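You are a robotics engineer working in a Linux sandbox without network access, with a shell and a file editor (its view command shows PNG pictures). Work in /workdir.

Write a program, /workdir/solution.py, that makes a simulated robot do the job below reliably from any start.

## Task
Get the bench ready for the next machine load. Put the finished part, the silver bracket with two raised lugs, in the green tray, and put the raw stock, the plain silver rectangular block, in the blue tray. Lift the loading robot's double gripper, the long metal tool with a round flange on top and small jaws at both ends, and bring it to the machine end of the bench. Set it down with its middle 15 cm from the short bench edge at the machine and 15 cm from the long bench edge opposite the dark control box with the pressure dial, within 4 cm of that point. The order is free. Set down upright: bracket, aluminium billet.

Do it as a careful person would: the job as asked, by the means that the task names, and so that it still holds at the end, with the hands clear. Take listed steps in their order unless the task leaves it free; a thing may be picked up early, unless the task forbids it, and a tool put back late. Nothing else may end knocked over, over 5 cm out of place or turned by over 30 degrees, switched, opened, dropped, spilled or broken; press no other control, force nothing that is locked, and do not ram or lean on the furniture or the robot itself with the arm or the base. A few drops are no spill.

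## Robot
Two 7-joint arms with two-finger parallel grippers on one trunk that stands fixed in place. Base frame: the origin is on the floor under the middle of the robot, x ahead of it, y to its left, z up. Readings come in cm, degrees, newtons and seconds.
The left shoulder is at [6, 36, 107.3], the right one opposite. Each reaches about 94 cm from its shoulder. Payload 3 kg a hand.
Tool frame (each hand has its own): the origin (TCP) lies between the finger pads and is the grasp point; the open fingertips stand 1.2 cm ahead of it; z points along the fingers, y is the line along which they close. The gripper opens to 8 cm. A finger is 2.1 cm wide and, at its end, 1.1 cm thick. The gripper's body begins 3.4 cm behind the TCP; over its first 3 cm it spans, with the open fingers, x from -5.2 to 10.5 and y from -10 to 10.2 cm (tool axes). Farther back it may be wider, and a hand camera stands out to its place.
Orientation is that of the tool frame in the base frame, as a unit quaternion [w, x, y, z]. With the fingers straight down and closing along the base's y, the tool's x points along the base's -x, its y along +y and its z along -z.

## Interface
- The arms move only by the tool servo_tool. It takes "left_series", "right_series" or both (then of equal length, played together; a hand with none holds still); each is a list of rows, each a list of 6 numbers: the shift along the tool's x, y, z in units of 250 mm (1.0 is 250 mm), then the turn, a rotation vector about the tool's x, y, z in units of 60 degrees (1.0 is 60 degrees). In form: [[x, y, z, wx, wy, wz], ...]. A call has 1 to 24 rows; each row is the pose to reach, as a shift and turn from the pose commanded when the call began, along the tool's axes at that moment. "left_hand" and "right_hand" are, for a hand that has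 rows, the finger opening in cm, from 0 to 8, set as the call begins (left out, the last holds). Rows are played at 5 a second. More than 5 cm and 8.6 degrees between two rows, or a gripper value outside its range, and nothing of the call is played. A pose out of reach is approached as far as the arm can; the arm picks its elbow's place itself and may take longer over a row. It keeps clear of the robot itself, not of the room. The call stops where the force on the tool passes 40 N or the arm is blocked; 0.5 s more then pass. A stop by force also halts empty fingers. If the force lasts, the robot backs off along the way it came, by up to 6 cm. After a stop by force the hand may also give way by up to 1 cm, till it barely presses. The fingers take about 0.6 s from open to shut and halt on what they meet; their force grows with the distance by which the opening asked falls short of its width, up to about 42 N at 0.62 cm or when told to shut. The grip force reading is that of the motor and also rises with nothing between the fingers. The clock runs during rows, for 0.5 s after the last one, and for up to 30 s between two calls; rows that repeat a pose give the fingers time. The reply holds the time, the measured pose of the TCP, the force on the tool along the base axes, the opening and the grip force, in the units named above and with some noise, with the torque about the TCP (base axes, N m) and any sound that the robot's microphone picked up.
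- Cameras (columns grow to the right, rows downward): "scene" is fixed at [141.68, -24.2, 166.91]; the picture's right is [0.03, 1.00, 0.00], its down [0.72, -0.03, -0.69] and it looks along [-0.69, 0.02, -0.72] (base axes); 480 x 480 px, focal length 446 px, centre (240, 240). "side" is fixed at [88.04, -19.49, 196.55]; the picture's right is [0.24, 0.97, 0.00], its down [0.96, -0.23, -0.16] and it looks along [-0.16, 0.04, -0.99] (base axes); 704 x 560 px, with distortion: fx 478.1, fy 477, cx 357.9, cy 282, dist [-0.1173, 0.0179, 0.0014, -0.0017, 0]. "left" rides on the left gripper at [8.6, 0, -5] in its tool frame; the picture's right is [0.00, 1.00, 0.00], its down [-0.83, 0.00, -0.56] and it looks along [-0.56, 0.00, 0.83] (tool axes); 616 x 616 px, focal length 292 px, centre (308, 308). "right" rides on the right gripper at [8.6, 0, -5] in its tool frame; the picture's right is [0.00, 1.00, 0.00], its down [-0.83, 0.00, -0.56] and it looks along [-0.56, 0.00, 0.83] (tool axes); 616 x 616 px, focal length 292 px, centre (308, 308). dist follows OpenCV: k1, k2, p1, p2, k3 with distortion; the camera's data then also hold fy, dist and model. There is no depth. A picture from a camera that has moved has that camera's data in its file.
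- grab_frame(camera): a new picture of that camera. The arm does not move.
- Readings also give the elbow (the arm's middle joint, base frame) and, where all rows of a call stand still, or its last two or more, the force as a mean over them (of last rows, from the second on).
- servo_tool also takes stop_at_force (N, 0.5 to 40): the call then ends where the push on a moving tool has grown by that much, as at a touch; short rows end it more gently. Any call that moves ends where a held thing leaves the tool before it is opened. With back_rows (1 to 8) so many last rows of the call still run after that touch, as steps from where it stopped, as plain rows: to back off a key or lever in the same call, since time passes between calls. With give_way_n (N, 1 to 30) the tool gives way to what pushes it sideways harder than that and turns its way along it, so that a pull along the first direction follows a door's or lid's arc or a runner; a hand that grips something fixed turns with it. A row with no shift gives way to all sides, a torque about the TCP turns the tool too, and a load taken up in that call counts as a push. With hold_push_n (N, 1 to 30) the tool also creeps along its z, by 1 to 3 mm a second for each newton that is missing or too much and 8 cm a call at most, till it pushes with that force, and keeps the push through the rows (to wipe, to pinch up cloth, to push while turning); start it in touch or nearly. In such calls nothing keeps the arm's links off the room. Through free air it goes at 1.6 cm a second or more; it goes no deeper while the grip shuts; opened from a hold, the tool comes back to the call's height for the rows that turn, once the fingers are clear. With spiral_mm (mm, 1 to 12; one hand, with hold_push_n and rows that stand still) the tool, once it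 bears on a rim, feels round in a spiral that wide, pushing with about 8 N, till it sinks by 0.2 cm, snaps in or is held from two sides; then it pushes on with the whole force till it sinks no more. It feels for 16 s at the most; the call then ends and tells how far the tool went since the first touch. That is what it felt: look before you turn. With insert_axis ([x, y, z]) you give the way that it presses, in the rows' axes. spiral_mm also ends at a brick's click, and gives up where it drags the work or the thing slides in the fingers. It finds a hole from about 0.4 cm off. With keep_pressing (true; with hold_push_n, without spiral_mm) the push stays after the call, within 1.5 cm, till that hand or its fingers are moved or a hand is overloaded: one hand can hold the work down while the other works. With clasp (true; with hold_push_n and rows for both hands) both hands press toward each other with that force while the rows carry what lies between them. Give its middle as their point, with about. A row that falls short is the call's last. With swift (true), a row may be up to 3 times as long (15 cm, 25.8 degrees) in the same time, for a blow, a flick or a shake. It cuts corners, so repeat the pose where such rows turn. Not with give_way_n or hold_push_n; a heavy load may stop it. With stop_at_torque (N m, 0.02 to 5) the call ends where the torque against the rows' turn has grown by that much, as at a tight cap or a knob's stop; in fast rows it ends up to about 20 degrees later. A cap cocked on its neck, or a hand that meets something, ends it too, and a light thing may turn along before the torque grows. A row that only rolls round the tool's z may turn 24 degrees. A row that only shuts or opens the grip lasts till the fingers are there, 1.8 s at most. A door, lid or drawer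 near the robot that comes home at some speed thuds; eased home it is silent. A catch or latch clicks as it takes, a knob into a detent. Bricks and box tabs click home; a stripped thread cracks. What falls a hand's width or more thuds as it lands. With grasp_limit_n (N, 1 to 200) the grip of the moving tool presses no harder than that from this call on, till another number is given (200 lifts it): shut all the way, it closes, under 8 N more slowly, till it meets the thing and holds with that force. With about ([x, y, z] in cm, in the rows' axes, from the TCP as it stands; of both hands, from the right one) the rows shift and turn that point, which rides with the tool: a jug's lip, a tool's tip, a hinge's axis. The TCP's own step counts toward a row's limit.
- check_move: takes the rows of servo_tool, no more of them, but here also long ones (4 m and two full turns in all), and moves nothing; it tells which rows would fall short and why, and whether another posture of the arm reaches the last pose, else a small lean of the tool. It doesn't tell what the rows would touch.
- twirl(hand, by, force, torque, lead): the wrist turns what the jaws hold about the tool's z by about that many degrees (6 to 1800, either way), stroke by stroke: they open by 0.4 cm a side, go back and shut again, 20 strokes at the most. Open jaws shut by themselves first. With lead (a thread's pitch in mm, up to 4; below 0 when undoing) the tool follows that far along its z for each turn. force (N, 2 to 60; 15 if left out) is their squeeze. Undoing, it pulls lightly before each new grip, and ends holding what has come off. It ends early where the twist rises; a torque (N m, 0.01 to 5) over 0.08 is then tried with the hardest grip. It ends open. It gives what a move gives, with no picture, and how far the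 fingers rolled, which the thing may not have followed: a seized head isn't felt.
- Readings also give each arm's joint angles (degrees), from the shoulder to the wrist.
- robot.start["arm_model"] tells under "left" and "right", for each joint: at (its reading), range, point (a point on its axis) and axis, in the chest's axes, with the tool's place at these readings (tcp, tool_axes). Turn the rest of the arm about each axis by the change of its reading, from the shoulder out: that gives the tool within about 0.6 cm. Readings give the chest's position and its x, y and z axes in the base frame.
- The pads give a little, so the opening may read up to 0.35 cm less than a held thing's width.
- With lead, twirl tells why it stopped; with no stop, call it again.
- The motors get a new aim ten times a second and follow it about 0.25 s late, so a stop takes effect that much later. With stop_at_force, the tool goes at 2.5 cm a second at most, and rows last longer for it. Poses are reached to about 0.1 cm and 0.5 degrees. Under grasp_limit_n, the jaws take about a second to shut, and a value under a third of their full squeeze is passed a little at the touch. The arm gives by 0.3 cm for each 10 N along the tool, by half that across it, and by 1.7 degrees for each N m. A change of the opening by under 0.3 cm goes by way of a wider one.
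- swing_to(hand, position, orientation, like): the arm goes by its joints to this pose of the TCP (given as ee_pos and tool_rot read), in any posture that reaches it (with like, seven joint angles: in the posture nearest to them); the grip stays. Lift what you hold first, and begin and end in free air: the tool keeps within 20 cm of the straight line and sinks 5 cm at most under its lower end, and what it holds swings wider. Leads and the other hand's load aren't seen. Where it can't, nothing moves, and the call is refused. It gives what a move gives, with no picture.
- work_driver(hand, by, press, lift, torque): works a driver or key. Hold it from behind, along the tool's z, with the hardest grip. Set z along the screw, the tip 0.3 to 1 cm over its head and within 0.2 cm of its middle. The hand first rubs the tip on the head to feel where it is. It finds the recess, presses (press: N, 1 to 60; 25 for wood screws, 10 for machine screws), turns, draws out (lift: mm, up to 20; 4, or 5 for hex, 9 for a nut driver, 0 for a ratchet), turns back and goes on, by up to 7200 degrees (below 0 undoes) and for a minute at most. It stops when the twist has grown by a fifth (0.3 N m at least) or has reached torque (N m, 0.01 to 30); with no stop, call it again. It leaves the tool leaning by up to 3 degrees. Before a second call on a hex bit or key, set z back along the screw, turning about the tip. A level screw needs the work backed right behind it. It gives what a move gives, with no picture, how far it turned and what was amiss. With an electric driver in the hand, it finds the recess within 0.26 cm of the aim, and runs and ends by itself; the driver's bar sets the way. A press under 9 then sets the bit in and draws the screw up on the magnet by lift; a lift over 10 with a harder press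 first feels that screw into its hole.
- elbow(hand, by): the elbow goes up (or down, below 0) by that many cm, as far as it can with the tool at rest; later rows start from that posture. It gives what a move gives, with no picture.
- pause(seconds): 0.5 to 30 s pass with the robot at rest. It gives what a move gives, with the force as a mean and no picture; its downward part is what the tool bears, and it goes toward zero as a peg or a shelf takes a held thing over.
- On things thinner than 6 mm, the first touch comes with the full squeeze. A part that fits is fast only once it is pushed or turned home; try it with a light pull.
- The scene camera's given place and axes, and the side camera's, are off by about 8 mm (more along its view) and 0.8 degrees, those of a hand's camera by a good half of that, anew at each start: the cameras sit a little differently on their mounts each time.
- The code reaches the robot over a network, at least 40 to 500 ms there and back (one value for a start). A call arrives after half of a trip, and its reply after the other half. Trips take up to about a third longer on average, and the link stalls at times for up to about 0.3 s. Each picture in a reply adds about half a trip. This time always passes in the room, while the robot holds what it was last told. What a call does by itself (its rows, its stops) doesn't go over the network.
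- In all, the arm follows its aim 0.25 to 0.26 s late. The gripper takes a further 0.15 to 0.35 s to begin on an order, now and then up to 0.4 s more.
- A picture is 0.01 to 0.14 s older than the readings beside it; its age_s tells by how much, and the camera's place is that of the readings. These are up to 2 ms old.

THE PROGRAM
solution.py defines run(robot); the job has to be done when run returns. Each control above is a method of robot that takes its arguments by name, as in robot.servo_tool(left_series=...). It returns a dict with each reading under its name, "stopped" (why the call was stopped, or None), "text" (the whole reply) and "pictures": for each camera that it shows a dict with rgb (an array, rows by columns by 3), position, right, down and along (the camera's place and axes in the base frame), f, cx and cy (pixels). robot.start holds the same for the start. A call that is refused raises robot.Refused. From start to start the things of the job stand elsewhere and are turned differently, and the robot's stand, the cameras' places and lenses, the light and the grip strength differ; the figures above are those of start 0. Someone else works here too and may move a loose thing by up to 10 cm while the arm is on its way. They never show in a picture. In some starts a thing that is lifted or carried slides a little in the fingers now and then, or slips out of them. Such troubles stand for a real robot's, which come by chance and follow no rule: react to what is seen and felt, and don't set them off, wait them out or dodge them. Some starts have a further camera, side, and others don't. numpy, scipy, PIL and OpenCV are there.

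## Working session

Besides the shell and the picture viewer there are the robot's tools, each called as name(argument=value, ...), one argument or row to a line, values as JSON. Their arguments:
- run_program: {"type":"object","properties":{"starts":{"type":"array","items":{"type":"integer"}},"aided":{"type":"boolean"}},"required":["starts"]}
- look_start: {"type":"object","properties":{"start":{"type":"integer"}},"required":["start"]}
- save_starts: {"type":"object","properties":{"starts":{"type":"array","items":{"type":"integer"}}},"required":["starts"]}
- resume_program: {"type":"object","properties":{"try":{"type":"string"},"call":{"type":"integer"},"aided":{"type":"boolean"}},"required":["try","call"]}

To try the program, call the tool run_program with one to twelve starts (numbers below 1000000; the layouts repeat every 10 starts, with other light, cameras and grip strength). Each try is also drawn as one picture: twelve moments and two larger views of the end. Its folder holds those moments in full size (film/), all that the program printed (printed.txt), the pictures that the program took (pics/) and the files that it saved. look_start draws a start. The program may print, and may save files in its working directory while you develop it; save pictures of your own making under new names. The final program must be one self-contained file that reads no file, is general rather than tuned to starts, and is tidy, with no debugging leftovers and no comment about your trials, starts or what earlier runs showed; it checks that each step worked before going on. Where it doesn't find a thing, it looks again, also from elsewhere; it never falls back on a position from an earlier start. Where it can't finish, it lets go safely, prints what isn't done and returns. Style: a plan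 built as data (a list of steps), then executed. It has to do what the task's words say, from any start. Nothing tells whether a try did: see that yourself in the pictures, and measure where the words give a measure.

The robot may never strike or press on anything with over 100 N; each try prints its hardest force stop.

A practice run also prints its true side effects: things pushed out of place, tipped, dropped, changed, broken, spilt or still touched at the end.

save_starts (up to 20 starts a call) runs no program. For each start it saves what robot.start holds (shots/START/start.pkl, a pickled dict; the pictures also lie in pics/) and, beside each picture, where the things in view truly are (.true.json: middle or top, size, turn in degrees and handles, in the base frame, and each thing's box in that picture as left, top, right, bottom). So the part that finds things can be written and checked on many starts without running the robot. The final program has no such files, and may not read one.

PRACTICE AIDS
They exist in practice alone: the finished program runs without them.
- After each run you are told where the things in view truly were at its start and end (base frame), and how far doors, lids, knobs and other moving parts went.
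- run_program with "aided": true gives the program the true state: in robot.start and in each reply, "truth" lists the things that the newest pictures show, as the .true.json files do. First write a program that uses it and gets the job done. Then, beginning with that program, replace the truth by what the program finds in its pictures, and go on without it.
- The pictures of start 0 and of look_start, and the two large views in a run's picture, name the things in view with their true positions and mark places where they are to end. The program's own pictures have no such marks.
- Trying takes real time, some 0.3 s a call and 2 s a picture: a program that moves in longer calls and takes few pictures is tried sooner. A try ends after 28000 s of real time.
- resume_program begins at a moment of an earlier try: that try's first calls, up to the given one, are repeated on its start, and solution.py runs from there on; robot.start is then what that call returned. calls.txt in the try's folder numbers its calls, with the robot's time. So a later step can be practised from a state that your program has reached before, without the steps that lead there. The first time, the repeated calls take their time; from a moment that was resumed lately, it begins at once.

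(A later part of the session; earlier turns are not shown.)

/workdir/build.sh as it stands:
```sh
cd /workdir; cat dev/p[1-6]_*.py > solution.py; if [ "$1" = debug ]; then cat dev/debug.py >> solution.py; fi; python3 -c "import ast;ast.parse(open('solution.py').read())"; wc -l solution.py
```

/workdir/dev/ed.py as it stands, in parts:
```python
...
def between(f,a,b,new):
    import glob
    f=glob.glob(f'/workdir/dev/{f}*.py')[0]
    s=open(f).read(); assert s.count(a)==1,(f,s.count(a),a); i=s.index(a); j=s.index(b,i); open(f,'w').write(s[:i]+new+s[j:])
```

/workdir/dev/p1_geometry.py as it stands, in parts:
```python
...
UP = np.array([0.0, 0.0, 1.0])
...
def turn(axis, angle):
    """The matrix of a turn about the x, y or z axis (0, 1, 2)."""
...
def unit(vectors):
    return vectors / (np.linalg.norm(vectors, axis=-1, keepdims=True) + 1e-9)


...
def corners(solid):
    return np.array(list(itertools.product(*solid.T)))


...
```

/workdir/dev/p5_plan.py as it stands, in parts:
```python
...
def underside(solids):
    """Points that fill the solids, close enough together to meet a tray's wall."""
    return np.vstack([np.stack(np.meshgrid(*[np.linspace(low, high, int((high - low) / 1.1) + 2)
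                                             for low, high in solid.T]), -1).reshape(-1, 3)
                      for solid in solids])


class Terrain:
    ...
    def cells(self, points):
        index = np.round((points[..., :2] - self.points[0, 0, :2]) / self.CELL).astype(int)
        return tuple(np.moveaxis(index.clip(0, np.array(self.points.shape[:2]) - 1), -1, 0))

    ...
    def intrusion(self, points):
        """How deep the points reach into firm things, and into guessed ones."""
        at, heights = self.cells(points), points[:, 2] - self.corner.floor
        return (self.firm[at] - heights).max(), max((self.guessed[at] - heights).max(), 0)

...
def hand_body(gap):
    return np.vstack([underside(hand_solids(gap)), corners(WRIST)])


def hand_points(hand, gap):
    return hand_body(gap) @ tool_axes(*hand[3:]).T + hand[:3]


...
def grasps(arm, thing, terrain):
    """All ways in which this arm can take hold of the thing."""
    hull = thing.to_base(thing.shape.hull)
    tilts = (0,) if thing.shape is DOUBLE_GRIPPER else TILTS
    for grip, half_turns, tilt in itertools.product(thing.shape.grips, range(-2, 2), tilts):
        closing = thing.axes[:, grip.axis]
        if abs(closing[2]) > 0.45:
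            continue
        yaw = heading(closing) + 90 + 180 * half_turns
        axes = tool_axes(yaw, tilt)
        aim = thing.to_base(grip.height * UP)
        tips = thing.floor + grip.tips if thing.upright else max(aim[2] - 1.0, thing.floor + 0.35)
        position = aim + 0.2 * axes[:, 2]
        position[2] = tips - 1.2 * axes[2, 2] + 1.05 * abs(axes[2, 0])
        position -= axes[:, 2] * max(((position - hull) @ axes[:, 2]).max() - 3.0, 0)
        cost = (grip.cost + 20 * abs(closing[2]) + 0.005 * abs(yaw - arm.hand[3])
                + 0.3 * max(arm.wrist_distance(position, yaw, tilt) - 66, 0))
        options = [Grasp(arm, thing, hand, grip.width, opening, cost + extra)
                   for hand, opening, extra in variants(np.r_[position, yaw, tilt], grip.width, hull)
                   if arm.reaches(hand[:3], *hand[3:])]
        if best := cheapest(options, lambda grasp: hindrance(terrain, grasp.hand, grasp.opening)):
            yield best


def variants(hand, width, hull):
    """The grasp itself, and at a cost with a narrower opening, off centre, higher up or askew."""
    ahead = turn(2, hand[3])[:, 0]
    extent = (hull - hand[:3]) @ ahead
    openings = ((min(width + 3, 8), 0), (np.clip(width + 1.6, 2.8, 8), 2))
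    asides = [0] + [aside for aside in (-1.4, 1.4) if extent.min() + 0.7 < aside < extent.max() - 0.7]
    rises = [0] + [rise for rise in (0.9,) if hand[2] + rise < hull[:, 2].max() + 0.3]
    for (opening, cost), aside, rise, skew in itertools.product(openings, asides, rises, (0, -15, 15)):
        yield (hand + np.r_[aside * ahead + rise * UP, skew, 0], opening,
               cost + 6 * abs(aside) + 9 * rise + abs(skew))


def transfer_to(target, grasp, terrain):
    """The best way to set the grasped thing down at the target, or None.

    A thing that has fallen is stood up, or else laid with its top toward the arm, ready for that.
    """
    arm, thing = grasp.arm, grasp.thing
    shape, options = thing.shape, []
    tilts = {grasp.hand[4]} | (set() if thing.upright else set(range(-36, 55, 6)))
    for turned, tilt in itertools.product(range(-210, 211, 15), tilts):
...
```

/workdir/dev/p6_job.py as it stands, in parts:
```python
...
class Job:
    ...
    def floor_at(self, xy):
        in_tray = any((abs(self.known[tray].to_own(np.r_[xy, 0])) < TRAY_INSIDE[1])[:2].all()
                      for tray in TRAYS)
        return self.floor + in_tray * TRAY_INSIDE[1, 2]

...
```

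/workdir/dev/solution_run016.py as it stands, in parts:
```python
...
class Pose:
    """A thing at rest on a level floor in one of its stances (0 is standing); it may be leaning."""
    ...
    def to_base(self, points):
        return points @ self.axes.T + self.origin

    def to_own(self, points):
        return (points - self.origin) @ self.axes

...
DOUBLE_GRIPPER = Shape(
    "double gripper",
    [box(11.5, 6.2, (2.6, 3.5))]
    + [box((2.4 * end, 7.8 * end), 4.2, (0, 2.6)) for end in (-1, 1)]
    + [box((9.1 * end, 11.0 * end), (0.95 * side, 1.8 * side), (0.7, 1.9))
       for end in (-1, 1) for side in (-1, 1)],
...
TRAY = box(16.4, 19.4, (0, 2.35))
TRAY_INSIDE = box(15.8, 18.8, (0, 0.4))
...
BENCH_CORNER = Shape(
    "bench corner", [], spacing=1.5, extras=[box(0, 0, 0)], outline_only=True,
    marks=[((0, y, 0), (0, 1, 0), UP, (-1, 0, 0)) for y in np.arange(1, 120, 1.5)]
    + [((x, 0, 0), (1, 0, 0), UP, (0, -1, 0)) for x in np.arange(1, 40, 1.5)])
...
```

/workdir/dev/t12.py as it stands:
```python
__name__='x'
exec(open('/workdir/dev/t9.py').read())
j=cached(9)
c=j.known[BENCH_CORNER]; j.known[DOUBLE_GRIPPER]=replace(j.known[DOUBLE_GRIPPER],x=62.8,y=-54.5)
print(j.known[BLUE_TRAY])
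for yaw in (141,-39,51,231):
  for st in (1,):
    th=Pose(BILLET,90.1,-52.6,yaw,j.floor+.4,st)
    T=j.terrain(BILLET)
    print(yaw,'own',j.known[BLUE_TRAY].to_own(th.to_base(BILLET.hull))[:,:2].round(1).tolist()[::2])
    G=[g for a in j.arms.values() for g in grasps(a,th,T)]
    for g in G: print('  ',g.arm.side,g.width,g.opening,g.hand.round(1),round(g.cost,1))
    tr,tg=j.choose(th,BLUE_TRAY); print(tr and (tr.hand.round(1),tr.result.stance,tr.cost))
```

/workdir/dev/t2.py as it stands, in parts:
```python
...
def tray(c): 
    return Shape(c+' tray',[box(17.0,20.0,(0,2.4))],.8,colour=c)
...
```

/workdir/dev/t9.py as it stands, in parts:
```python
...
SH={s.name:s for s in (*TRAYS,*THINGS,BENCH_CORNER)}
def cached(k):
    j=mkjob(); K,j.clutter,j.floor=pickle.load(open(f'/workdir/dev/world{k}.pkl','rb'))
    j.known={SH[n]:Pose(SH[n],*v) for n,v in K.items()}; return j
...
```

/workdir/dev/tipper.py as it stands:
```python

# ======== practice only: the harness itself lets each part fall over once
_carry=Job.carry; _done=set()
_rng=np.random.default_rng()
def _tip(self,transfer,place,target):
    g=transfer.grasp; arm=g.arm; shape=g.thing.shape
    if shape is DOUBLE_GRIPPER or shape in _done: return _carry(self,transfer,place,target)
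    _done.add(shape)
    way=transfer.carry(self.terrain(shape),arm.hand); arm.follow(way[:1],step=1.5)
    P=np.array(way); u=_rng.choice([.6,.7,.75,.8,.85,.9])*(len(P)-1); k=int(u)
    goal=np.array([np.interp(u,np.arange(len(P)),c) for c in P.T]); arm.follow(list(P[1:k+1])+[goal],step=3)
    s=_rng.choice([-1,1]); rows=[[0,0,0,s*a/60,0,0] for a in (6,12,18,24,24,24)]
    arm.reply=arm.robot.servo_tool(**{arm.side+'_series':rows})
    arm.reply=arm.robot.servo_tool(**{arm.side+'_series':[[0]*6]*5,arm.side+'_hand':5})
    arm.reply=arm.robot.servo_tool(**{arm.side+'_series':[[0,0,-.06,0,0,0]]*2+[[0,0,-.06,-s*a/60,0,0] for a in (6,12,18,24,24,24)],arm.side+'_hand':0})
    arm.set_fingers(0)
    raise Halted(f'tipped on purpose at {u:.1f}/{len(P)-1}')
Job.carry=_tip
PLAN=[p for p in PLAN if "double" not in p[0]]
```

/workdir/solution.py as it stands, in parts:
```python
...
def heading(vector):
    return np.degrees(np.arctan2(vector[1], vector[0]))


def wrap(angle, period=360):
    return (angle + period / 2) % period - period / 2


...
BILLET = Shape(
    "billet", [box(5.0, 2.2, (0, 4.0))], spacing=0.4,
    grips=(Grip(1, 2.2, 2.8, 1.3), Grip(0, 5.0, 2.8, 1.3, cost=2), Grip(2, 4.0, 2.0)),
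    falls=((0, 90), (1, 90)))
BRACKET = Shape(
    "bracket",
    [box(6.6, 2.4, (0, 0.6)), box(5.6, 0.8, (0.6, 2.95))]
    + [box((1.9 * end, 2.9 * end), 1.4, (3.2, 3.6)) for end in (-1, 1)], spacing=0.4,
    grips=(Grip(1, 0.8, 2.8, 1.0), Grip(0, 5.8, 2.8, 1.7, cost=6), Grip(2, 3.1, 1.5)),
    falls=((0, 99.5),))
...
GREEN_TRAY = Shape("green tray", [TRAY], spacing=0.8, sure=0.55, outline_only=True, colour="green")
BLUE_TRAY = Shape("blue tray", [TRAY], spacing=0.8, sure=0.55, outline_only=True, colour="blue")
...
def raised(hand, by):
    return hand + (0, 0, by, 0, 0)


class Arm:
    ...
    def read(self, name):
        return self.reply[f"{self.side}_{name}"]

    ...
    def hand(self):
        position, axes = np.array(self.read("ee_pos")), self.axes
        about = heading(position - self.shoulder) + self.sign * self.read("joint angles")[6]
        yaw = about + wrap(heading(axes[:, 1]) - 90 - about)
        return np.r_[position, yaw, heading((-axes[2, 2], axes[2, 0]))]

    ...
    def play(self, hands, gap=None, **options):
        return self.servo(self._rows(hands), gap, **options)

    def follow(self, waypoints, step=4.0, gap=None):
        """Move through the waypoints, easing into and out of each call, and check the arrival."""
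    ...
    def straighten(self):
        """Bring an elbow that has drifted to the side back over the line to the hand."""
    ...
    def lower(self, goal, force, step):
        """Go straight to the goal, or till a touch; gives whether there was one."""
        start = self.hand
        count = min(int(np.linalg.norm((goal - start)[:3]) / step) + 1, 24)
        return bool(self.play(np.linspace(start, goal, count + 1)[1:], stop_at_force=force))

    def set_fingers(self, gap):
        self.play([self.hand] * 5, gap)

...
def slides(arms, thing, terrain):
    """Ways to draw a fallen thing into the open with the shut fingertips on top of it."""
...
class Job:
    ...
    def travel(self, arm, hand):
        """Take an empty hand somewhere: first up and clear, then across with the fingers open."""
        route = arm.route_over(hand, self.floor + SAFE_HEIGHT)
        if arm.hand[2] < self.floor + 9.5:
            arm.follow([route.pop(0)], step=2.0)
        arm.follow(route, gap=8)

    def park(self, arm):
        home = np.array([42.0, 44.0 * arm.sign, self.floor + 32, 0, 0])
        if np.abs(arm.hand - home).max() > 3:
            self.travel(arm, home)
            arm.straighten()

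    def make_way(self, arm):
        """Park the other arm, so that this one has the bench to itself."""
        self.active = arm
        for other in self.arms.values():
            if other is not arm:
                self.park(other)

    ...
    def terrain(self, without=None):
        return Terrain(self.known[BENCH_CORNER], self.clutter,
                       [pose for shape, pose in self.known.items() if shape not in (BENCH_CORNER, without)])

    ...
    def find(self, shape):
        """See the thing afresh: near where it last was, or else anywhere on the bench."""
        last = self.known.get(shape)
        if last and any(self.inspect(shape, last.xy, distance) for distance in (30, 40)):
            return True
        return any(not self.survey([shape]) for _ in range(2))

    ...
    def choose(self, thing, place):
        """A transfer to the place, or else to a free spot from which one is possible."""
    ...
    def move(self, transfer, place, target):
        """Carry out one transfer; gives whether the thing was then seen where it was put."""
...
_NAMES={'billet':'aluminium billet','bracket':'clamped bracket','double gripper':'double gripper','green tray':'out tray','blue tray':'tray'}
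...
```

```bash
cd /workdir && cat > /tmp/e.py <<'E'
import sys; sys.path.insert(0,'dev'); from ed import *
sub('p6','''    def park(self, arm):
        home = np.array([42.0, 44.0 * arm.sign, self.floor + 32, 0, 0])
        if np.abs(arm.hand - home).max() > 3:
            self.travel(arm, home)
            arm.straighten()
''','''    def park(self, arm):
        """Draw the hand straight back from in front of its shoulder, so the elbow does not swing out."""
        home = np.array([43.0, 43.0 * arm.sign, self.floor + 32, 0, 0])
        if np.abs(arm.hand - home).max() > 3:
            self.travel(arm, home + (13, 2 * arm.sign, 0, 0, 0))
            arm.straighten()
            arm.follow([home])
''')
E
python3 /tmp/e.py && sh build.sh debug && cat dev/tipper.py >> solution.py && sed -i 's/_rng.choice(\[.6,.7,.75,.8,.85,.9\])/.97/' solution.py && cat >> solution.py <<'E'

def _test(self,shape,place):
    tr,tg=self.choose(self.known[shape],place)
    try: self.move(tr,place,tg)
    except Halted as h: print(h)
    for force,angle in ((1.5,0),(2,180),(2.5,90),(3,270),(1,0)):
        if not self.find(shape): print('lost'); return
        th=self.known[shape]
        if th.upright: print('upright'); return
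        S=slides(self.arms.values(),th,self.terrain(shape))
        if not S: print('no slide'); return
        s=min(S,key=lambda s:abs(wrap(heading(s.end-s.hand)-angle))+20*np.linalg.norm((s.end-s.hand)[:2])); arm=s.arm
        self.make_way(arm); self.travel(arm,raised(s.hand,4)); arm.set_fingers(0)
        arm.lower(raised(s.hand,-1.3),force=2,step=0.2)
        f0=arm.read('ft_force')
        path=np.linspace(arm.hand,arm.hand+s.end-s.hand,16)
        arm.play([path[0]]*6+list(path),hold_push_n=force)
        print('SLIDE',shape.name,force,'from',SPY.T[_NAMES[shape.name]]['centre'],SPY.T[_NAMES[place.name]]['top'],'way',(s.end-s.hand).round(1)[:2],'tilt',s.hand[4],f0,arm.read('ft_force'))
        arm.follow([raised(arm.hand,4)],step=1.5); self.known[shape]=s.result
    self.find(shape)
PLAN=[PLAN[0],('t',_test,(BILLET,BLUE_TRAY)),('t',_test,(BRACKET,GREEN_TRAY)),PLAN[-1]]
E
```

```text
1520 solution.py
```

run_program(
  starts=[5,1],
  aided=true,
)

```text
start 5: the program ran to its end; ended at 482 s after 173 calls; force stops 0; side effects: bracket tipped; billet tipped; billet was dropped, not set down; picture: runs/019_start5/film.png
truly, at the start (base frame, cm): clamped bracket middle [54.5, 17.0, 86.8], turned 139.0 degrees; out tray top [85.0, -22.0, 85.4], turned 180.0 degrees; aluminium billet middle [51.4, -12.8, 87.0], turned -50.0 degrees; tray top [88.8, -46.3, 85.4], turned -165.0 degrees; double gripper middle [60.8, -31.6, 87.3], turned -38.0 degrees; loading bench top top [84.0, -10.0, 85.0], turned -180.0 degrees; first gripper left jaw middle [53.3, -25.7, 86.3], slid to 0.0 (shut 0.0, open 0.5); first gripper right jaw middle [55.1, -23.4, 86.3], slid to 0.0 (shut 0.0, open 0.5); second gripper left jaw middle [68.3, -37.6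, 86.3], slid to 0.0 (shut 0.0, open 0.5); second gripper right jaw middle [70.1, -35.3, 86.3], slid to 0.0 (shut 0.0, open 0.5); chip brush middle [80.5, 1.2, 85.8], turned -90.0 degrees
truly, at the end (base frame, cm): clamped bracket middle [80.5, -23.0, 86.4], turned -16.0 degrees; out tray top [84.6, -23.0, 85.4], turned -180.0 degrees; aluminium billet middle [86.9, -45.4, 86.5], turned -98.0 degrees; tray top [91.4, -45.0, 85.4], turned -165.0 degrees; double gripper middle [60.8, -31.6, 87.3], turned -38.0 degrees; loading bench top top [84.0, -10.0, 85.0], turned -180.0 degrees; first gripper left jaw middle [53.3, -25.7, 86.3], slid to 0.0 (shut 0.0, open 0.5); first gripper right jaw middle [55.1, -23.4, 86.3], slid to 0.0 (shut 0.0, open 0.5); second gripper left jaw middle [68.3, -37.6, 86.3], slid to 0.0 (shut 0.0, open 0.5); second gripper right jaw middle [70.1, -35.3, 86.3], slid to 0.0 (shut 0.0, open 0.5)
truly, parts that move: first gripper left jaw slides from 0 (shut) to 5 (open) mm: 0 at the start, 0 to 0 on the way, 0 at the end; first gripper right jaw slides from 0 (shut) to 5 (open) mm: 0 at the start, 0 to 0 on the way, 0 at the end; second gripper left jaw slides from 0 (shut) to 5 (open) mm: 0 at the start, 0 to 0 on the way, 0 at the end; second gripper right jaw slides from 0 (shut) to 5 (open) mm: 0 at the start, 0 to 0 on the way, 0 at the end; gauge lift lever turns from 0 (shut) to 55 (open) degrees: -0 at the start, -0 to -0 on the way, -0 at the end; level button slides from 0 (shut) to 4 (open) mm: -0 at the start, -0 to -0 on the way, -0 at the end; clamp lever turns from 0 (shut) to 60 (open) degrees: 60 at the start, 60 to 60 on the way, 60 at the end; load tilt button slides from 0 (shut) to 4 (open) mm: -0 at the start, -0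 to -0 on the way, -0 at the end
tipped on purpose at 3.9/4 | SLIDE billet 1.5 from [83.6, -46.9, 86.5] [88.5, -46.5, 85.4] way [3.  | SLIDE billet 2 from [84.8, -47.0, 86.5] [89.5, -46.5, 85.4] way [0. 3. | SLIDE billet 2.5 from [84.9, -45.1, 86.5] [89.5, -44.8, 85.4] way [0.  | SLIDE billet 3 from [84.9, -43.5, 86.5] [89.6, -43.2, 85.4] way [ 1.5  | SLIDE billet 1 from [86.2, -45.4, 86.5] [90.8, -45.0, 85.4] way [3. 0. | NOT DONE: t | tipped on purpose at 3.9/4 | SLIDE bracket 1.5 from [79.8, -21.3, 86.4] [85.0, -22.0, 85.4] way [3. | SLIDE bracket 2 from [80.8, -20.9, 86.4] [85.2, -22.0, 85.4] way [ 0.  | SLIDE bracket 2.5

start 1: the program ran to its end; ended at 492 s after 156 calls; force stops 0; side effects: bracket tipped; billet was dropped, not set down; bracket was dropped, not set down; picture: runs/019_start1/film.png
truly, at the start (base frame, cm): clamped bracket middle [66.6, 18.1, 86.8], turned 84.0 degrees; out tray top [85.0, -12.0, 85.4], turned 180.0 degrees; aluminium billet middle [58.1, -2.7, 87.0], turned -46.0 degrees; tray top [84.7, -52.2, 85.4], turned 164.0 degrees; double gripper middle [64.3, -17.7, 87.3], turned -84.0 degrees; loading bench top top [84.0, 0.0, 85.0], turned 180.0 degrees; chip brush middle [80.5, 11.2, 85.8], turned -90.0 degrees; sponge middle [87.5, 18.0, 86.6]; first gripper right jaw middle [66.1, -7.8, 86.3], slid to 0.0 (shut 0.0, open 0.5); first gripper left jaw middle [63.2, -8.2, 86.3], slid to 0.0 (shut 0.0, open 0.5); second gripper left jaw middle [65.3, -27.2, 86.3], slid to 0.0 (shut 0.0, open 0.5); cleaning cloth middle [85.3, 35.2, 85.1]; second gripper right jaw middle [68.2, -26.9, 86.3], slid to 0.0 (shut 0.0, open 0.5); gauge lift lever middle [104.5, -0.8, 104.2], turned to -0.0 degrees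 (shut 0.0, open 55.0); rubber stamp middle [99.0, 25.0, 88.9], turned -90.0 degrees; finished parts tray middle [85.0, -12.0, 86.2], turned 180.0 degrees
truly, at the end (base frame, cm): clamped bracket middle [83.2, -12.0, 86.4], turned -112.0 degrees; out tray top [84.1, -13.9, 85.4], turned 180.0 degrees; aluminium billet middle [81.7, -47.6, 87.4], turned -76.0 degrees; tray top [84.7, -52.2, 85.4], turned 165.0 degrees; double gripper middle [64.3, -17.7, 87.3], turned -84.0 degrees; loading bench top top [84.0, 0.0, 85.0], turned 180.0 degrees; second gripper left jaw middle [65.3, -27.2, 86.3], slid to 0.0 (shut 0.0, open 0.5); second gripper right jaw middle [68.2, -26.9, 86.3], slid to 0.0 (shut 0.0, open 0.5)
truly, parts that move: first gripper right jaw slides from 0 (shut) to 5 (open) mm: 0 at the start, 0 to 0 on the way, 0 at the end; first gripper left jaw slides from 0 (shut) to 5 (open) mm: 0 at the start, 0 to 0 on the way, 0 at the end; second gripper left jaw slides from 0 (shut) to 5 (open) mm: 0 at the start, 0 to 0 on the way, 0 at the end; second gripper right jaw slides from 0 (shut) to 5 (open) mm: 0 at the start, 0 to 0 on the way, 0 at the end; gauge lift lever turns from 0 (shut) to 55 (open) degrees: -0 at the start, -0 to -0 on the way, -0 at the end; clamp lever turns from 0 (shut) to 60 (open) degrees: 60 at the start, 60 to 60 on the way, 60 at the end; level button slides from 0 (shut) to 4 (open) mm: -0 at the start, -0 to -0 on the way, -0 at the end; load tilt button slides from 0 (shut) to 4 (open) mm: -0 at the start, -0 to -0 on the way, -0 at the end
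tipped on purpose at 4.8/5 | upright | NOT DONE: t | tipped on purpose at 2.9/3 | SLIDE bracket 1.5 from [83.5, -10.2, 86.4] [85.0, -12.0, 85.4] way [3. | SLIDE bracket 2 from [84.1, -10.2, 86.4] [85.2, -12.1, 85.4] way [-3.  | SLIDE bracket 2.5 from [82.3, -9.5, 86.4] [83.6, -11.6, 85.4] way [0.  | SLIDE bracket 3 from [82.3, -9.4, 86.4] [83.7, -11.5, 85.4] way [ 0. - | SLIDE bracket 1 from [82.4, -12.0, 86.4] [83.8, -14.0, 85.4] way [3. 0 | NOT DONE: t
```

```bash
cd /workdir && for s in 5 1; do echo == $s; grep -E "^[a-zA-Z]|truth" runs/019_start$s/debug.txt | cut -c1-200; done
```

```text
== 5
done: look over the bench
tipped on purpose at 3.9/4
      truth aluminium billet [83.6, -46.9, 86.5] yaw -98.0 tilt 90
      truth tray [88.5, -46.5, 85.4] yaw -165.0 tilt None
SLIDE billet 1.5 from [83.6, -46.9, 86.5] [88.5, -46.5, 85.4] way [3. 0.] tilt -12.0 [0.3, -0.7, 1.2] [-0.5, 0.5, 2.0]
      truth aluminium billet [84.8, -47.0, 86.5] yaw -98.0 tilt 90
      truth tray [89.5, -46.5, 85.4] yaw -165.0 tilt None
SLIDE billet 2 from [84.8, -47.0, 86.5] [89.5, -46.5, 85.4] way [0. 3.] tilt 0.0 [0.1, -0.5, 0.5] [0.2, -0.5, 2.3]
      truth aluminium billet [84.9, -45.1, 86.5] yaw -99.0 tilt 90
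      truth tray [89.5, -44.8, 85.4] yaw -165.0 tilt None
SLIDE billet 2.5 from [84.9, -45.1, 86.5] [89.5, -44.8, 85.4] way [0. 3.] tilt 0.0 [-0.2, -0.1, 1.2] [1.1, -2.1, 2.3]
      truth aluminium billet [84.9, -43.5, 86.5] yaw -99.0 tilt 90
      truth tray [89.6, -43.2, 85.4] yaw -166.0 tilt None
SLIDE billet 3 from [84.9, -43.5, 86.5] [89.6, -43.2, 85.4] way [ 1.5 -2.6] tilt -12.0 [0.1, -0.5, 0.1] [0.0, 0.7, 2.8]
      truth aluminium billet [86.2, -45.4, 86.5] yaw -98.0 tilt 90
      truth tray [90.8, -45.0, 85.4] yaw -165.0 tilt None
SLIDE billet 1 from [86.2, -45.4, 86.5] [90.8, -45.0, 85.4] way [3. 0.] tilt -25.0 [-0.2, 0.0, 0.7] [0.5, -0.1, 0.1]
      truth aluminium billet [86.9, -45.4, 86.5] yaw -98.0 tilt 90
      truth tray [91.4, -45.0, 85.4] yaw -165.0 tilt None
NOT DONE: t
tipped on purpose at 3.9/4
      truth clamped bracket [79.8, -21.3, 86.4] yaw -16.0 tilt 100
SLIDE bracket 1.5 from [79.8, -21.3, 86.4] [85.0, -22.0, 85.4] way [3. 0.] tilt 0.0 [0.1, 0.2, 0.5] [-0.6, -0.2, 1.5]
      truth clamped bracket [80.8, -20.9, 86.4] yaw -16.0 tilt 100
SLIDE bracket 2 from [80.8, -20.9, 86.4] [85.2, -22.0, 85.4] way [ 0. -3.] tilt 0.0 [-0.2, -0.2, 0.1] [1.1, 0.8, 2.4]
      truth clamped bracket [79.8, -23.2, 86.4] yaw -17.0 tilt 100
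      truth out tray [84.7, -22.8, 85.4] yaw -180.0 tilt None
SLIDE bracket 2.5 from [79.8, -23.2, 86.4] [84.7, -22.8, 85.4] way [1.5 2.6] tilt 0.0 [-0.3, 0.6, -0.5] [-0.7, -1.1, 4.0]
      truth clamped bracket [80.8, -21.3, 86.4] yaw -17.0 tilt 100
      truth out tray [85.6, -21.2, 85.4] yaw -180.0 tilt None
SLIDE bracket 3 from [80.8, -21.3, 86.4] [85.6, -21.2, 85.4] way [ 0. -3.] tilt 0.0 [0.2, 0.4, 0.7] [1.1, 0.5, 2.4]
      truth clamped bracket [79.6, -23.3, 86.4] yaw -17.0 tilt 100
      truth out tray [84.4, -23.1, 85.4] yaw -180.0 tilt None
SLIDE bracket 1 from [79.6, -23.3, 86.4] [84.4, -23.1, 85.4] way [3. 0.] tilt 0.0 [-0.2, 0.0, 0.8] [-0.3, 0.3, 0.7]
      truth clamped bracket [80.5, -23.0, 86.4] yaw -16.0 tilt 100
NOT DONE: t
done: take the hands clear
elbow y min -42.32
== 1
done: look over the bench
tipped on purpose at 4.8/5
      truth aluminium billet [81.7, -47.6, 87.4] yaw -76.0 tilt 0
upright
NOT DONE: t
tipped on purpose at 2.9/3
      truth clamped bracket [83.5, -10.2, 86.4] yaw -112.0 tilt 100
SLIDE bracket 1.5 from [83.5, -10.2, 86.4] [85.0, -12.0, 85.4] way [3. 0.] tilt -25.0 [0.3, -0.1, -0.1] [0.6, -0.2, 1.8]
      truth clamped bracket [84.1, -10.2, 86.4] yaw -112.0 tilt 100
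SLIDE bracket 2 from [84.1, -10.2, 86.4] [85.2, -12.1, 85.4] way [-3.  0.] tilt -12.0 [0.0, 0.3, 0.9] [0.1, -0.7, 3.0]
      truth clamped bracket [82.3, -9.5, 86.4] yaw -112.0 tilt 100
      truth out tray [83.6, -11.6, 85.4] yaw 180.0 tilt None
SLIDE bracket 2.5 from [82.3, -9.5, 86.4] [83.6, -11.6, 85.4] way [0. 3.] tilt -12.0 [-0.6, 0.4, 0.4] [0.0, -0.3, 0.3]
SLIDE bracket 3 from [82.3, -9.4, 86.4] [83.7, -11.5, 85.4] way [ 0. -3.] tilt -12.0 [0.1, -0.1, -0.6] [-0.7, 0.5, 3.0]
      truth clamped bracket [82.4, -12.0, 86.4] yaw -112.0 tilt 100
      truth out tray [83.8, -14.0, 85.4] yaw -180.0 tilt None
SLIDE bracket 1 from [82.4, -12.0, 86.4] [83.8, -14.0, 85.4] way [3. 0.] tilt -12.0 [-0.7, 0.4, 0.2] [-0.7, -0.3, 2.4]
      truth clamped bracket [83.2, -12.0, 86.4] yaw -112.0 tilt 100
      truth out tray [84.1, -13.9, 85.4] yaw 180.0 tilt None
NOT DONE: t
done: take the hands clear
elbow y min -49.32
```

```bash
cd /workdir && export OMP_NUM_THREADS=1 OPENBLAS_NUM_THREADS=1 && cat > dev/t14.py <<'E'
__name__='x'
exec(open('/workdir/dev/t9.py').read())
exec(os.environ.get('PATCH',''))
rng=np.random.default_rng(int(sys.argv[1])); bad=[]; n={True:0,False:0}
for it in range(int(sys.argv[2])):
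    k=rng.integers(10); j=cached(k); shape,place=((BILLET,BLUE_TRAY),(BRACKET,GREEN_TRAY))[rng.integers(2)]
    c=j.known[BENCH_CORNER]; j.known[DOUBLE_GRIPPER]=replace(j.known[DOUBLE_GRIPPER],x=c.x+15,y=c.y+15)
    T=j.terrain(shape); tray=j.known[place]; u=unit(j.known[shape].xy-tray.xy)
    end=tray.xy+3*unit(np.array([6,-36])-tray.xy)
    for _ in range(2000):
        xy=end+u*rng.uniform(0,14)+rng.normal(0,2.5,2)
        th=Pose(shape,*xy,rng.uniform(0,360),j.floor_at(xy),1)
        P=th.to_base(underside(shape.solids)); b=(abs(tray.to_own(P))-TRAY[1])[:,:2].max(1)
        if not ((b<-.3).all() or (b>0).all()) or abs(b).min()>2.5: continue
        f,g=T.intrusion(P[(b<-1.5)|(b>1.5)]) if ((b<-1.5)|(b>1.5)).any() else (0,0)
        if f<.1 and g<.1: break
    ins=b[0]<0; n[ins]+=1; arms=j.arms.values()
    if any(g for o in arms for g in grasps(o,th,T)): continue
    if not ins and any(g for x in slides(arms,th,T)[:8] for o in arms for g in grasps(o,x.result,T)): bad.append('slid'); continue
    bad.append(f'{k} {shape.name} {"in" if ins else "out"} ({th.x:.1f},{th.y:.1f}) {th.yaw:.0f} gap {abs(b+.3*ins).min():.1f}')
print(n,'slid',bad.count('slid'),'bad in',sum(' in ' in b for b in bad),'bad out',sum(' out ' in b for b in bad))
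if os.environ.get('V'): print('\n'.join(sorted(b for b in bad if b!='slid')))
E
time python3 dev/t14.py 1 300
cat > /tmp/e.py <<'E'
import sys; sys.path.insert(0,'dev'); from ed import *
between('p5','def variants(','def transfer_to','''def variants(hand, width, hull):
    """The grasp itself, and at a cost with a narrower opening, off centre, higher up or askew."""
    ahead, across, _ = turn(2, hand[3]).T
    extent = (hull - hand[:3]) @ ahead
    narrow = np.clip(width + 1.6, 2.8, 8)
    openings = ((min(width + 3, 8), 0, 0), (narrow, 0, 2), (narrow, -0.45, 12), (narrow, 0.45, 12))
    asides = [0] + [aside for aside in (-1.4, 1.4) if extent.min() + 0.7 < aside < extent.max() - 0.7]
    rises = [0] + [rise for rise in (0.9,) if hand[2] + rise < hull[:, 2].max() + 0.3]
    for (opening, shift, cost), aside, rise, skew in itertools.product(openings, asides, rises, (0, -15, 15)):
        if not (shift and skew):
            yield (hand + np.r_[aside * ahead + shift * across + rise * UP, skew, 0], opening,
                   cost + 6 * abs(aside) + 9 * rise + abs(skew))


''')
sub('p5','[:40]','[:48]')
E
python3 /tmp/e.py; time V=1 python3 dev/t14.py 1 300; python3 dev/t12.py
```

```text
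{True: 170, False: 130} slid 4 bad in 25 bad out 0
{True: 170, False: 130} slid 4 bad in 20 bad out 0
0 billet in (87.6,-47.6) 55 gap 0.5
1 billet in (82.3,-45.3) 46 gap 0.2
3 billet in (90.8,-40.0) 337 gap 0.4
5 billet in (83.3,-41.2) 353 gap 0.2
6 bracket in (90.0,-14.0) 0 gap 0.9
6 bracket in (94.9,-14.3) 259 gap 2.0
7 billet in (91.9,-34.7) 67 gap 0.5
7 billet in (93.5,-34.6) 316 gap 0.2
7 billet in (96.6,-35.9) 336 gap 1.7
8 billet in (92.7,-46.6) 93 gap 0.1
8 billet in (93.8,-46.6) 169 gap 0.4
8 billet in (94.4,-49.9) 125 gap 0.7
8 billet in (95.0,-50.7) 125 gap 1.0
8 billet in (95.2,-53.1) 46 gap 0.6
8 billet in (95.8,-51.0) 313 gap 1.7
8 bracket in (77.2,-15.4) 71 gap 0.9
9 billet in (87.6,-50.6) 300 gap 0.3
9 billet in (89.0,-51.5) 308 gap 1.4
9 billet in (90.1,-50.7) 273 gap 1.2
9 billet in (90.5,-49.3) 182 gap 0.4
Pose(shape=<x.Shape object at 0x7fa1584609d0>, x=np.float64(95.7734727953879), y=np.float64(-51.19037308848837), yaw=np.float64(123.76702722275161), floor=np.float64(85.13402721068951), stance=0, roll=0.0, pitch=0.0, score=0.0)
141 own [[-1.0, 6.7], [-1.0, 6.7], [3.8, 8.2], [3.8, 8.2]]
None
-39 own [[5.0, 4.3], [5.0, 4.3], [0.2, 2.8], [0.2, 2.8]]
None
51 own [[3.2, 8.5], [3.2, 8.5], [4.6, 3.7], [4.6, 3.7]]
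None
231 own [[0.8, 2.5], [0.8, 2.5], [-0.7, 7.3], [-0.7, 7.3]]
None
real	0m20.877s
user	0m20.621s
sys	0m0.188s

real	0m25.924s
user	0m25.750s
sys	0m0.164s
```

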